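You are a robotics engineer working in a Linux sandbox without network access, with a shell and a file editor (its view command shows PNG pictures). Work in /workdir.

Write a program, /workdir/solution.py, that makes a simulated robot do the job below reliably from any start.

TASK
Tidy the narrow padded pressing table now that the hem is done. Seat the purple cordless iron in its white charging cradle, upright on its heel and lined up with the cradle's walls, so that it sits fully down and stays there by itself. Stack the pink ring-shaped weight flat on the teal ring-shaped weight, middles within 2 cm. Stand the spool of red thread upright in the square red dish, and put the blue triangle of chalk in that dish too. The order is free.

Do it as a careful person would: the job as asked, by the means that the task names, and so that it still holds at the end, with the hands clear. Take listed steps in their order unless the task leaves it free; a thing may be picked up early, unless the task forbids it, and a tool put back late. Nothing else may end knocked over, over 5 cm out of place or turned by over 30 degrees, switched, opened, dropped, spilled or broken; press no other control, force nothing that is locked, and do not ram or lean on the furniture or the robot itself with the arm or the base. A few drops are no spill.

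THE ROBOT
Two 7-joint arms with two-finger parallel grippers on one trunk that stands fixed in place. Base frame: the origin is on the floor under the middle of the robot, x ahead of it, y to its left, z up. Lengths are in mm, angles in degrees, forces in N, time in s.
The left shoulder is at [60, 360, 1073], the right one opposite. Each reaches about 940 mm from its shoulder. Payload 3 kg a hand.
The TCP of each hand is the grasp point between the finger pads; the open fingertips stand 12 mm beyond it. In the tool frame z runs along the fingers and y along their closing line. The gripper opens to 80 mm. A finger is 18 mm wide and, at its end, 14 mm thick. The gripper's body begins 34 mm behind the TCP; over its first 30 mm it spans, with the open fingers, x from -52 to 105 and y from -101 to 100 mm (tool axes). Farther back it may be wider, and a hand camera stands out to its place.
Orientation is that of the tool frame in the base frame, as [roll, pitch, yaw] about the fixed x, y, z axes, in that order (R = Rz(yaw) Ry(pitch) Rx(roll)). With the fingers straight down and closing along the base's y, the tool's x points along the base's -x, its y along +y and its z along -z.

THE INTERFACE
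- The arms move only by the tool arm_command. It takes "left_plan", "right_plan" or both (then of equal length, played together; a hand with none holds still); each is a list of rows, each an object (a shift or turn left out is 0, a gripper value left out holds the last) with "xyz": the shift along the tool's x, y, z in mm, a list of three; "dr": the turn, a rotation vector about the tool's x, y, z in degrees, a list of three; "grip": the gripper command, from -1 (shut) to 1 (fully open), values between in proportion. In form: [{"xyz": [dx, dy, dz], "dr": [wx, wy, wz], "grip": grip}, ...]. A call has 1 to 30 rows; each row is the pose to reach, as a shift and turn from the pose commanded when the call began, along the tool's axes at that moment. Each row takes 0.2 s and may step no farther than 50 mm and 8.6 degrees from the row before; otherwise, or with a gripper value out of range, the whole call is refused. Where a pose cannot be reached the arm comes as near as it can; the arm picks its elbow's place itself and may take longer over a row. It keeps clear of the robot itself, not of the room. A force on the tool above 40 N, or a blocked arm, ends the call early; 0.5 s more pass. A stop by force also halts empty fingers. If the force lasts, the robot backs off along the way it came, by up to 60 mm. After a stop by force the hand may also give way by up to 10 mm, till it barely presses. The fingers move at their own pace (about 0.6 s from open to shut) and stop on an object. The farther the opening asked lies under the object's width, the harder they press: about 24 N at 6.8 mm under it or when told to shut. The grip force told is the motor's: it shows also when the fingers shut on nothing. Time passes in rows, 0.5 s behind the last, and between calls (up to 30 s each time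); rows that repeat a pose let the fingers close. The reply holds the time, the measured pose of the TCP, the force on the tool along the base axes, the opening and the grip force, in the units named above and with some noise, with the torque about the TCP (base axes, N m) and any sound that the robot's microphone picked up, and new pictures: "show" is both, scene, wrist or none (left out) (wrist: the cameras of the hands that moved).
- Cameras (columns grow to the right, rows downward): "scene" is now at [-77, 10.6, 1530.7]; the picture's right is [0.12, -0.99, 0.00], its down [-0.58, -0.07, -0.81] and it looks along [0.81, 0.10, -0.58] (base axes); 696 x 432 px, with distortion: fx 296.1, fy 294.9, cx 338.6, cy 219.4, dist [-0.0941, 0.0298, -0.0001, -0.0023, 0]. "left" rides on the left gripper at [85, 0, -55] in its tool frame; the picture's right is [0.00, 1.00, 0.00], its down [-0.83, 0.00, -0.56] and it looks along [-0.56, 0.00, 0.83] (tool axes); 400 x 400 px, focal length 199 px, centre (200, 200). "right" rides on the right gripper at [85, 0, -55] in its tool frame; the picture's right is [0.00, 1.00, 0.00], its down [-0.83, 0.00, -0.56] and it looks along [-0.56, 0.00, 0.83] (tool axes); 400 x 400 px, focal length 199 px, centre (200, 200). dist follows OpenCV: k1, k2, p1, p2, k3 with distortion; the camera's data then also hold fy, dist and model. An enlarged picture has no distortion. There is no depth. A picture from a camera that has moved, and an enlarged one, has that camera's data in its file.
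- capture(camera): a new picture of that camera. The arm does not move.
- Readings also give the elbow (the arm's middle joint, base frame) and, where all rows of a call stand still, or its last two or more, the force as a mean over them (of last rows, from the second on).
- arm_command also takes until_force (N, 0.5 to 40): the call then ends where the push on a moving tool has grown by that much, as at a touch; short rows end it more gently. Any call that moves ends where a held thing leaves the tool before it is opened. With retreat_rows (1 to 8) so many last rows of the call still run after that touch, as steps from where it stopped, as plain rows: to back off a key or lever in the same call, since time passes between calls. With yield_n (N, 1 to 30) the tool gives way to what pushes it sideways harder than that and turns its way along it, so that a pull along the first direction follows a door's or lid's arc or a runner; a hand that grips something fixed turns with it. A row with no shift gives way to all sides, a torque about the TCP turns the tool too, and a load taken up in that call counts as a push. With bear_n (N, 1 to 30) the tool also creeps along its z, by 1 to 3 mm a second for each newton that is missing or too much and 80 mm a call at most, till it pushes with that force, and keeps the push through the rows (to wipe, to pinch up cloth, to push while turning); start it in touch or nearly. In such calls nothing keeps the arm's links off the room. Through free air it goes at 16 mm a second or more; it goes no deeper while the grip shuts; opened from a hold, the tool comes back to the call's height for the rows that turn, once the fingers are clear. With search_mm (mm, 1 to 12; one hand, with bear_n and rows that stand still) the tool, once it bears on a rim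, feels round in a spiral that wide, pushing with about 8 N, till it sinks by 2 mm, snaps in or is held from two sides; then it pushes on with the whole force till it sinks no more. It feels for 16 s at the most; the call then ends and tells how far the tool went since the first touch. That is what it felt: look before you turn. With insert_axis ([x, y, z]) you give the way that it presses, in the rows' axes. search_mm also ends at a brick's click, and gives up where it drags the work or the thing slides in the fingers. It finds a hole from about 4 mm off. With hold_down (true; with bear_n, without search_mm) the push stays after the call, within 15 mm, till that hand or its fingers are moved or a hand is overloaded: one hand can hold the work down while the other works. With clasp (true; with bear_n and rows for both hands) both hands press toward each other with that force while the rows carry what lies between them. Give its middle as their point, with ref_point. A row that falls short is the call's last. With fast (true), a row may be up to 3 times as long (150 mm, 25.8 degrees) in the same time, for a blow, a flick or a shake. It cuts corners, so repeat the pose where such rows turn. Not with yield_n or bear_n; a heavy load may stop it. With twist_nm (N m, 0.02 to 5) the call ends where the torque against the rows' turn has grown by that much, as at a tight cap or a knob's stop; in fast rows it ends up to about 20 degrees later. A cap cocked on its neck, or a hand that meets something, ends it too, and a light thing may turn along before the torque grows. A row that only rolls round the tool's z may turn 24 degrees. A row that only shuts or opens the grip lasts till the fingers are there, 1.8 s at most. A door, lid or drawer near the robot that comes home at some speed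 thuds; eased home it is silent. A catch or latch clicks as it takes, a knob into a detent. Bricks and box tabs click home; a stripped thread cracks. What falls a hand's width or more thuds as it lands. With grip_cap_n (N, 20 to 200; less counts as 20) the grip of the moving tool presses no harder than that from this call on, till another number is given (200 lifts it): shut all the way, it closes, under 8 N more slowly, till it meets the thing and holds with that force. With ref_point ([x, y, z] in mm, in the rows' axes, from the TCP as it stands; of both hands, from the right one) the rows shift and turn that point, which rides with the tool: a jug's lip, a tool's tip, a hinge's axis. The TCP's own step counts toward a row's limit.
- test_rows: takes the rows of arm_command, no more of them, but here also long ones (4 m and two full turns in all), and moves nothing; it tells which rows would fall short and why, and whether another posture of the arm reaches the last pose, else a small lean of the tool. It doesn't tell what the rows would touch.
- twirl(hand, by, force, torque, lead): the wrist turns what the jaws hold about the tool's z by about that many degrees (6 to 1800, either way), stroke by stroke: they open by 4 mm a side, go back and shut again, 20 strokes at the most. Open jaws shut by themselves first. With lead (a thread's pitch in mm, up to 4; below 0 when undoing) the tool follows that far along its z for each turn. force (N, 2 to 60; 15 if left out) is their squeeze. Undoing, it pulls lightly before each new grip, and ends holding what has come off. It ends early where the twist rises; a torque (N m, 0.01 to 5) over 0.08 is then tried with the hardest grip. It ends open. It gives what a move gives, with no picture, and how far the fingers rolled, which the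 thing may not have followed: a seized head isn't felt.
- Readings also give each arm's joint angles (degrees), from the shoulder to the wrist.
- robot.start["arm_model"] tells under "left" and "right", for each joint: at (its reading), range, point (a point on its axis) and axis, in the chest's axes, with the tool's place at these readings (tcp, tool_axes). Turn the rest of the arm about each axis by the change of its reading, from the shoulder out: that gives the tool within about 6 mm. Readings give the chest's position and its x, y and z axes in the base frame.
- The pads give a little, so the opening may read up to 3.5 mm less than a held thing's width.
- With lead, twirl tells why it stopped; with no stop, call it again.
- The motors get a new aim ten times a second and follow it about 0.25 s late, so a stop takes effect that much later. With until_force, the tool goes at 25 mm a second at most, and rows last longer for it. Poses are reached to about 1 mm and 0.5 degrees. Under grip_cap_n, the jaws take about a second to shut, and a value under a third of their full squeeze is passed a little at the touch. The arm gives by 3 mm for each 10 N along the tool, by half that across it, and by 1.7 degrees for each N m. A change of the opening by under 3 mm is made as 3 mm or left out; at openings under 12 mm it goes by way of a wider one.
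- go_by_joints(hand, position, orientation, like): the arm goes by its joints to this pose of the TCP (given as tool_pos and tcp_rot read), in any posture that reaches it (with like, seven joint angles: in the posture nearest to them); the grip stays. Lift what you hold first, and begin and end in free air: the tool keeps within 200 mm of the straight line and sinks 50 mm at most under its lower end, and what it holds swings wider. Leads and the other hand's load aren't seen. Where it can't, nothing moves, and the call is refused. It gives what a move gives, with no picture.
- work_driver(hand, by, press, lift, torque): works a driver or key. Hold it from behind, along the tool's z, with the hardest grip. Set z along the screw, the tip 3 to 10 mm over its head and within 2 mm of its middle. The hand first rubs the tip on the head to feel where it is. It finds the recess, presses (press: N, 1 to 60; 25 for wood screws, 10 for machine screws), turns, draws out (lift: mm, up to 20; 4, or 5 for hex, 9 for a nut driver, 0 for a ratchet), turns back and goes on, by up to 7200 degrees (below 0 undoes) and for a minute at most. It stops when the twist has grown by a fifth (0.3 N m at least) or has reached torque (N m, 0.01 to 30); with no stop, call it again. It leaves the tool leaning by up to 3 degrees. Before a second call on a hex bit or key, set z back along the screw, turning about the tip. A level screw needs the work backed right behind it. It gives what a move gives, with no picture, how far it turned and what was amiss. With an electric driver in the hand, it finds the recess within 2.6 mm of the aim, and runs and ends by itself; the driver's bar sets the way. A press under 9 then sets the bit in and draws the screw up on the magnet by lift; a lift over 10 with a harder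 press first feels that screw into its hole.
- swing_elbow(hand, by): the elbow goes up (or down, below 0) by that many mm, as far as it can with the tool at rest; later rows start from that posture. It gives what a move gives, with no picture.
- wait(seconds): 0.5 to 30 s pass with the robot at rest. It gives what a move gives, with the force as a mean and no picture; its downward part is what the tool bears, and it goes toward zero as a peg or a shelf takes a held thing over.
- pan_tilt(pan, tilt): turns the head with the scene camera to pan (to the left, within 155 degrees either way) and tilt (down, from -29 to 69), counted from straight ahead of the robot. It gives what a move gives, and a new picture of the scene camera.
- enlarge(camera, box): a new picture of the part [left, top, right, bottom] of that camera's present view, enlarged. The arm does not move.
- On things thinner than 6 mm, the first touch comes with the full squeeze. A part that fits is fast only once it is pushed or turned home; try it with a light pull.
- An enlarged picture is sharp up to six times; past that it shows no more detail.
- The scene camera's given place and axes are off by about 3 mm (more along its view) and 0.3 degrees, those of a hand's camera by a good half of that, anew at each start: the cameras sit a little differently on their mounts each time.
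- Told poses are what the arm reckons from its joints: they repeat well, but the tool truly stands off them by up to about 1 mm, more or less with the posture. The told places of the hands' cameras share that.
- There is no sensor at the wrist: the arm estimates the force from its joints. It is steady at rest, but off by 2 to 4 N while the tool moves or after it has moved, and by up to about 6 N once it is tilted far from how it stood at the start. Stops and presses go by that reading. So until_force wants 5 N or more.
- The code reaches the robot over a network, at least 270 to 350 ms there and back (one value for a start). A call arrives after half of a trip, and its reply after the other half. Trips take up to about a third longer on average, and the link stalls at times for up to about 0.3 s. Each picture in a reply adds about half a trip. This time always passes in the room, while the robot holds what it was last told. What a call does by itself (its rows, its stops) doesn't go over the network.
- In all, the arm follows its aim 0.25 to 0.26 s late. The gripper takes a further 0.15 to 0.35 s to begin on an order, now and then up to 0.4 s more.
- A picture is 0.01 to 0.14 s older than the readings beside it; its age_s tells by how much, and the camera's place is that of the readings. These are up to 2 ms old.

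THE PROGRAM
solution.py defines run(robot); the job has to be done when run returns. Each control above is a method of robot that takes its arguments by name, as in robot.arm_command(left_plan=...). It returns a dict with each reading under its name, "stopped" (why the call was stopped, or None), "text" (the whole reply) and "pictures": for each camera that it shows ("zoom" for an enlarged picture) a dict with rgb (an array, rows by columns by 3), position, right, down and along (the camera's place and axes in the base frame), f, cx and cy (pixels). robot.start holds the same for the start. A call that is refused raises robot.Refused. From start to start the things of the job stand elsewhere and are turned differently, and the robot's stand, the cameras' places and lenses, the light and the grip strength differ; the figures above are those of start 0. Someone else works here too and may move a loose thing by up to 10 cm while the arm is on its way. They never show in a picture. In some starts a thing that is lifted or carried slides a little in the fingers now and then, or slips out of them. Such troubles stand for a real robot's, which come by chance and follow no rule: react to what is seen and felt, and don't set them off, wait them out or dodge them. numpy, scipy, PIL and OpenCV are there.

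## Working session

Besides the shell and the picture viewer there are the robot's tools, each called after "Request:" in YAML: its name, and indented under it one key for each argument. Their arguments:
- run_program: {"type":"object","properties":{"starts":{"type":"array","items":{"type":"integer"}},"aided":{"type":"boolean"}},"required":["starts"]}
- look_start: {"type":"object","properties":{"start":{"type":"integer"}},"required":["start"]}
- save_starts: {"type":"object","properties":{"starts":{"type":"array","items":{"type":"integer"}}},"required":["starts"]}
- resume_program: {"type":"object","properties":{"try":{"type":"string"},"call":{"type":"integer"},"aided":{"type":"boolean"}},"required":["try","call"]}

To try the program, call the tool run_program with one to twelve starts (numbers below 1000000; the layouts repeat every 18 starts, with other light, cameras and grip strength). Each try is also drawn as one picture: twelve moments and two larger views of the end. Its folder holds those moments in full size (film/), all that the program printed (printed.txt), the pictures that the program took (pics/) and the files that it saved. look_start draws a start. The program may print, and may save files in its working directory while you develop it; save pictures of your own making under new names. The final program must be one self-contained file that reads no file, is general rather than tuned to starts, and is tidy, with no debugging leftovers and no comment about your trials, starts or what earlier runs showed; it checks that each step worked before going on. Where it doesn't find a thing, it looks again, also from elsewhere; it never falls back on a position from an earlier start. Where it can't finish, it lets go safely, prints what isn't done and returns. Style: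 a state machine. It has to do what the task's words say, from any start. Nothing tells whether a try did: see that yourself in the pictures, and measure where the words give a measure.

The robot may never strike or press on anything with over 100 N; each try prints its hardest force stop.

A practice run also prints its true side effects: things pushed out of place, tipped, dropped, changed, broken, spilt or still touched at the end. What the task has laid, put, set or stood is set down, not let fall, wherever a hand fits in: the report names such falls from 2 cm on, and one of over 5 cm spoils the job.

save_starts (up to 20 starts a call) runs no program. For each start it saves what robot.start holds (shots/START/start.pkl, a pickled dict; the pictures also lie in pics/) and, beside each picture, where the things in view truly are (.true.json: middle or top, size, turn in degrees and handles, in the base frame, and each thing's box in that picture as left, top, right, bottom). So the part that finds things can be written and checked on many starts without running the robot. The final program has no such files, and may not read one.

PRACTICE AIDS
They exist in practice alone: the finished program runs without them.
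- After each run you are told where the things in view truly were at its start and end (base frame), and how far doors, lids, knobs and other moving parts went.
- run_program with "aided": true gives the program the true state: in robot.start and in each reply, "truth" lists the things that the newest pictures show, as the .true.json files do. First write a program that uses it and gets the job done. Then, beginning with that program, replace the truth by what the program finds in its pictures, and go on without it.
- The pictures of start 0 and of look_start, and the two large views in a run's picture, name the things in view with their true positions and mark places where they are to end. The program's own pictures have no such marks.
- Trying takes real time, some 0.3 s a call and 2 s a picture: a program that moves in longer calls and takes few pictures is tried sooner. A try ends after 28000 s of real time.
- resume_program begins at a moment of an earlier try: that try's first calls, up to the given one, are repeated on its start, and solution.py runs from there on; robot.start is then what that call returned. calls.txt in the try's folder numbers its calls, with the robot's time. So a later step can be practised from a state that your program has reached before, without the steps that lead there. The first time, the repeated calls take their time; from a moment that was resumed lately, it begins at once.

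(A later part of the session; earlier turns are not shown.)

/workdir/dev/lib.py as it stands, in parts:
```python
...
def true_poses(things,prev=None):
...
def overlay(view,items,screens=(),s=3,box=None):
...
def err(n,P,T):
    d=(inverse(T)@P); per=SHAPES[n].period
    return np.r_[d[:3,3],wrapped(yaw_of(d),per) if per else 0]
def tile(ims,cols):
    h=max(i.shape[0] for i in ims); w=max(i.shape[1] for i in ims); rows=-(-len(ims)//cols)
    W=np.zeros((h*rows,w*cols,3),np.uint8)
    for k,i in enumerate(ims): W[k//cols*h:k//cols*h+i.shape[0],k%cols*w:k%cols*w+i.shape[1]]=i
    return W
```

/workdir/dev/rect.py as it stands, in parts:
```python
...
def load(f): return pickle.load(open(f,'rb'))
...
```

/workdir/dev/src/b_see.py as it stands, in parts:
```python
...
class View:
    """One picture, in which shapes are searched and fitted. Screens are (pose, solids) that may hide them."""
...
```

View /tmp/o1.png

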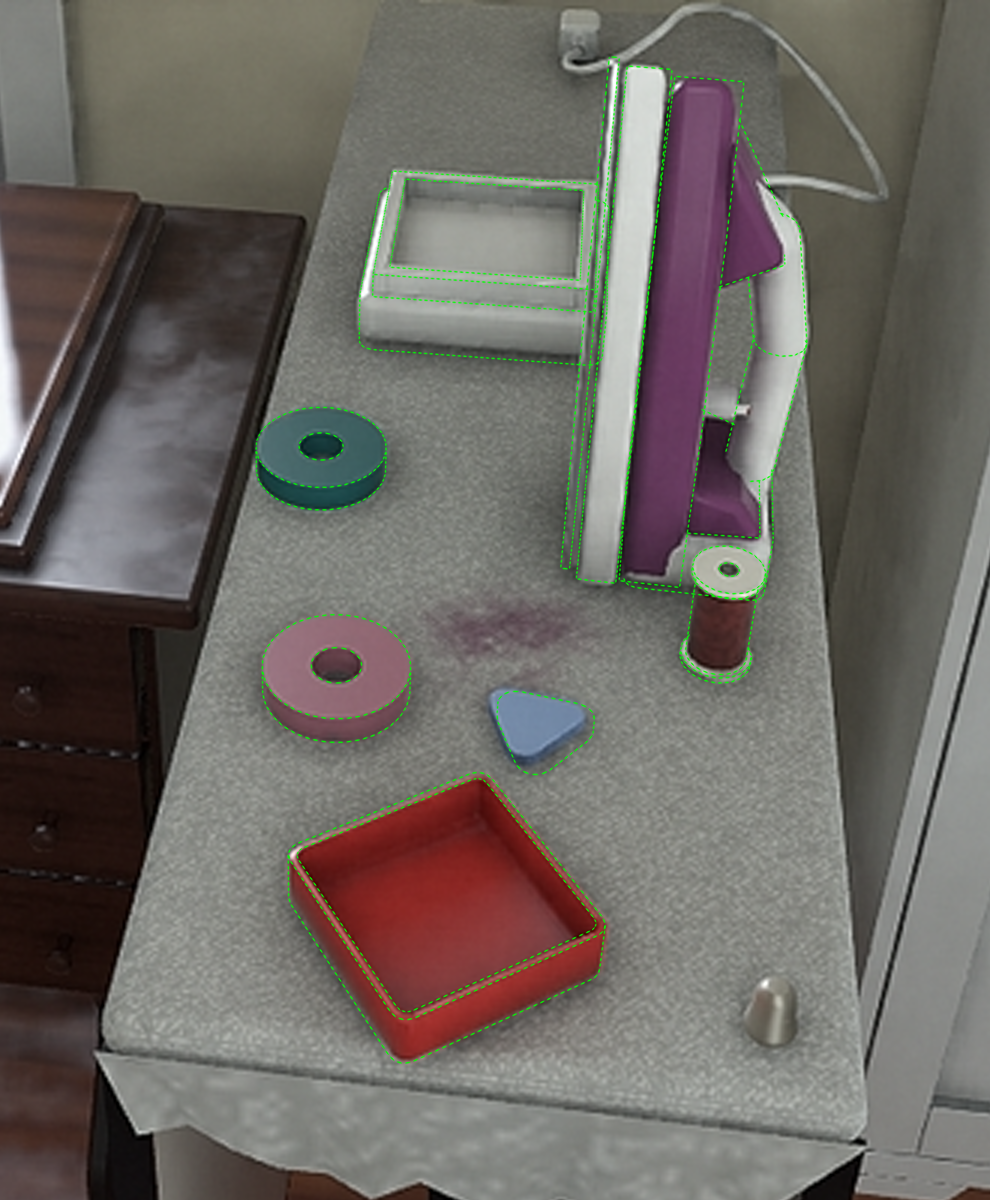

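View /tmp/o2.png

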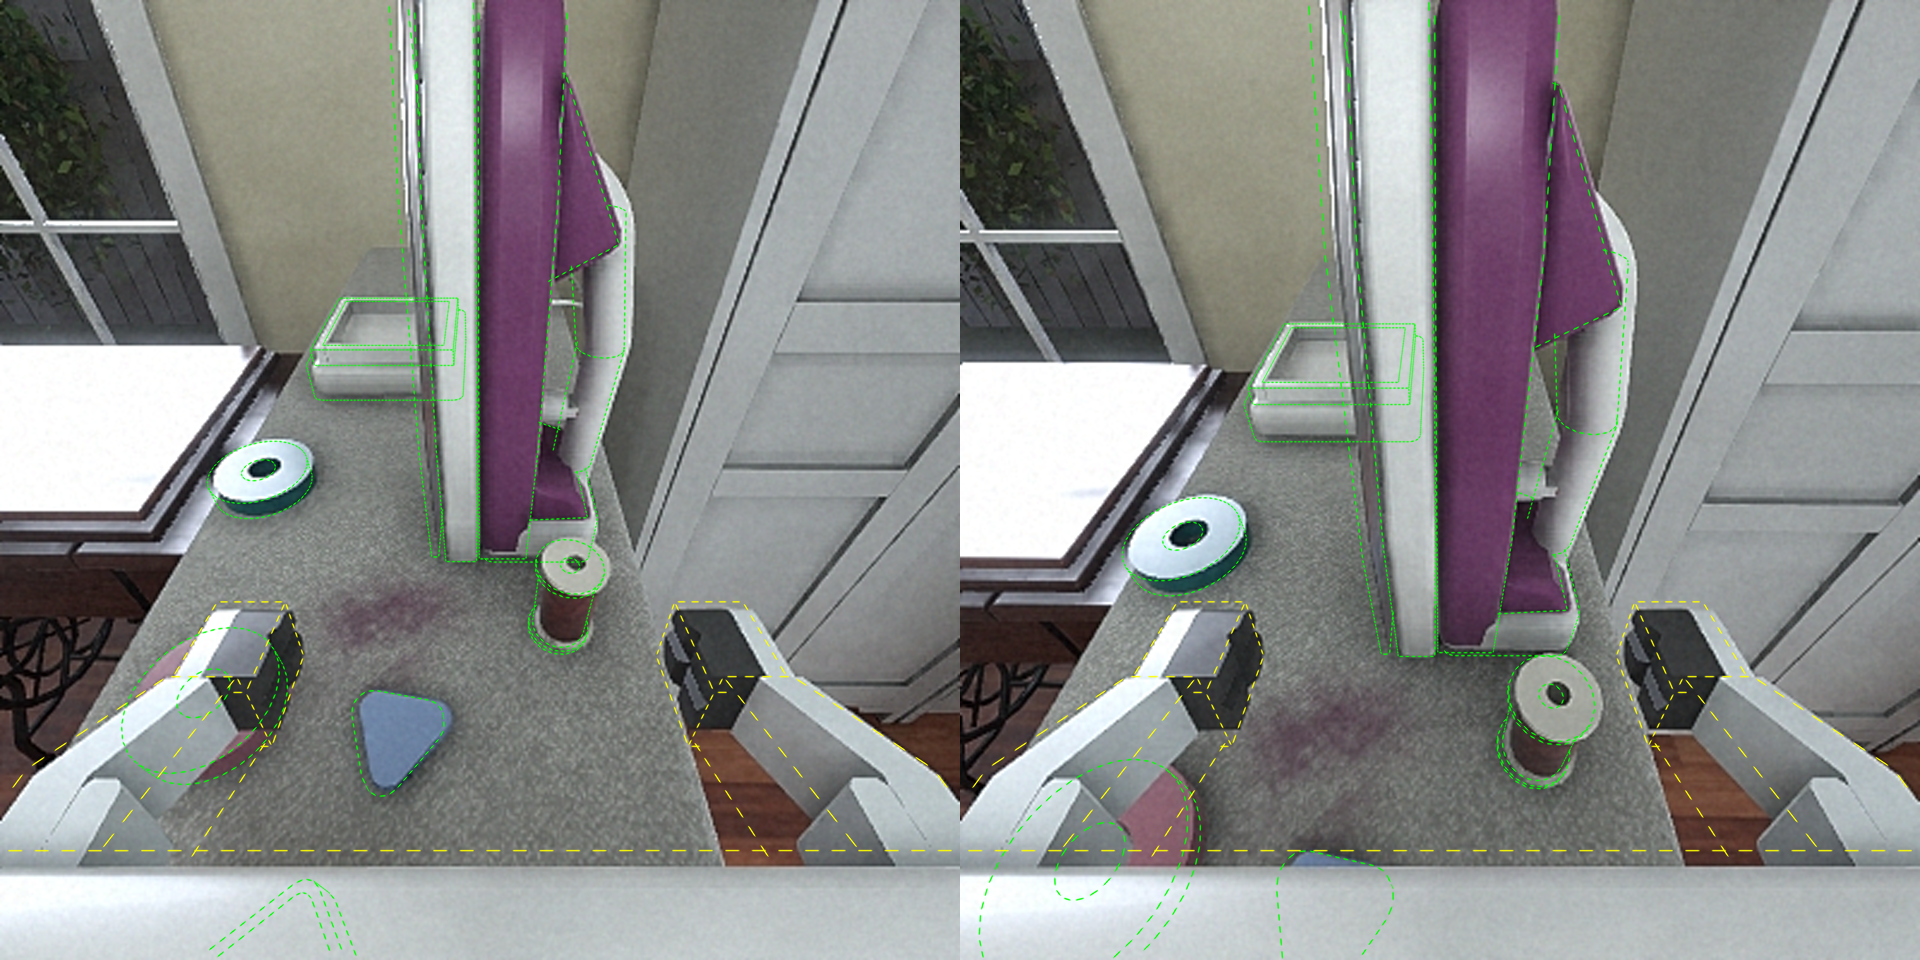

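```bash
cd /workdir; cat > /tmp/t2.py <<'E'
exec(open('/workdir/dev/lib.py').read())
T=true_poses(json.load(open('shots/0/pics/000_scene.true.json'))['things'])
ims=[]
for run,nm,n in (('008','chalk_z','chalk'),('008','spool_z','spool'),('008','dish_z','dish'),('002','l_cradle_z','cradle'),('008','i_near2_z','iron'),('008','i_near3_z','iron')):
    d=pickle.load(open(f'runs/{run}_start0/{nm}.pkl','rb')); v=View(d['pic'])
    m=v.fit(SHAPES[n],[T[n]],[],steps=(0.6,0.3,0.12)); print(n,np.round(err(n,m.pose,T[n]),1),m.edges,m.colour)
    ims.append(overlay(v,[(SHAPES[n],m.pose,(0,255,0))],s=1.6))
cv2.imwrite('/tmp/o2.png',tile(ims,3))
E
python3 /tmp/t2.py
```

```text
chalk [ 0.7 -1.2  0.   0. ] 0.638042722568196 1.0
spool [0.2 1.5 0.  0. ] 0.6303422899944218 0.54079264
dish [ 1.  -0.1  0.  -0.3] 0.7198066586809919 0.99284184
cradle [-0.3  2.3  0.  -0.3] 0.6258107887454233 1.0
iron [2.8 0.2 0.  0.4] 0.47567014231374155 1.0
iron [2.3 4.1 0.  2.7] 0.5480708885351047 0.94834834
```

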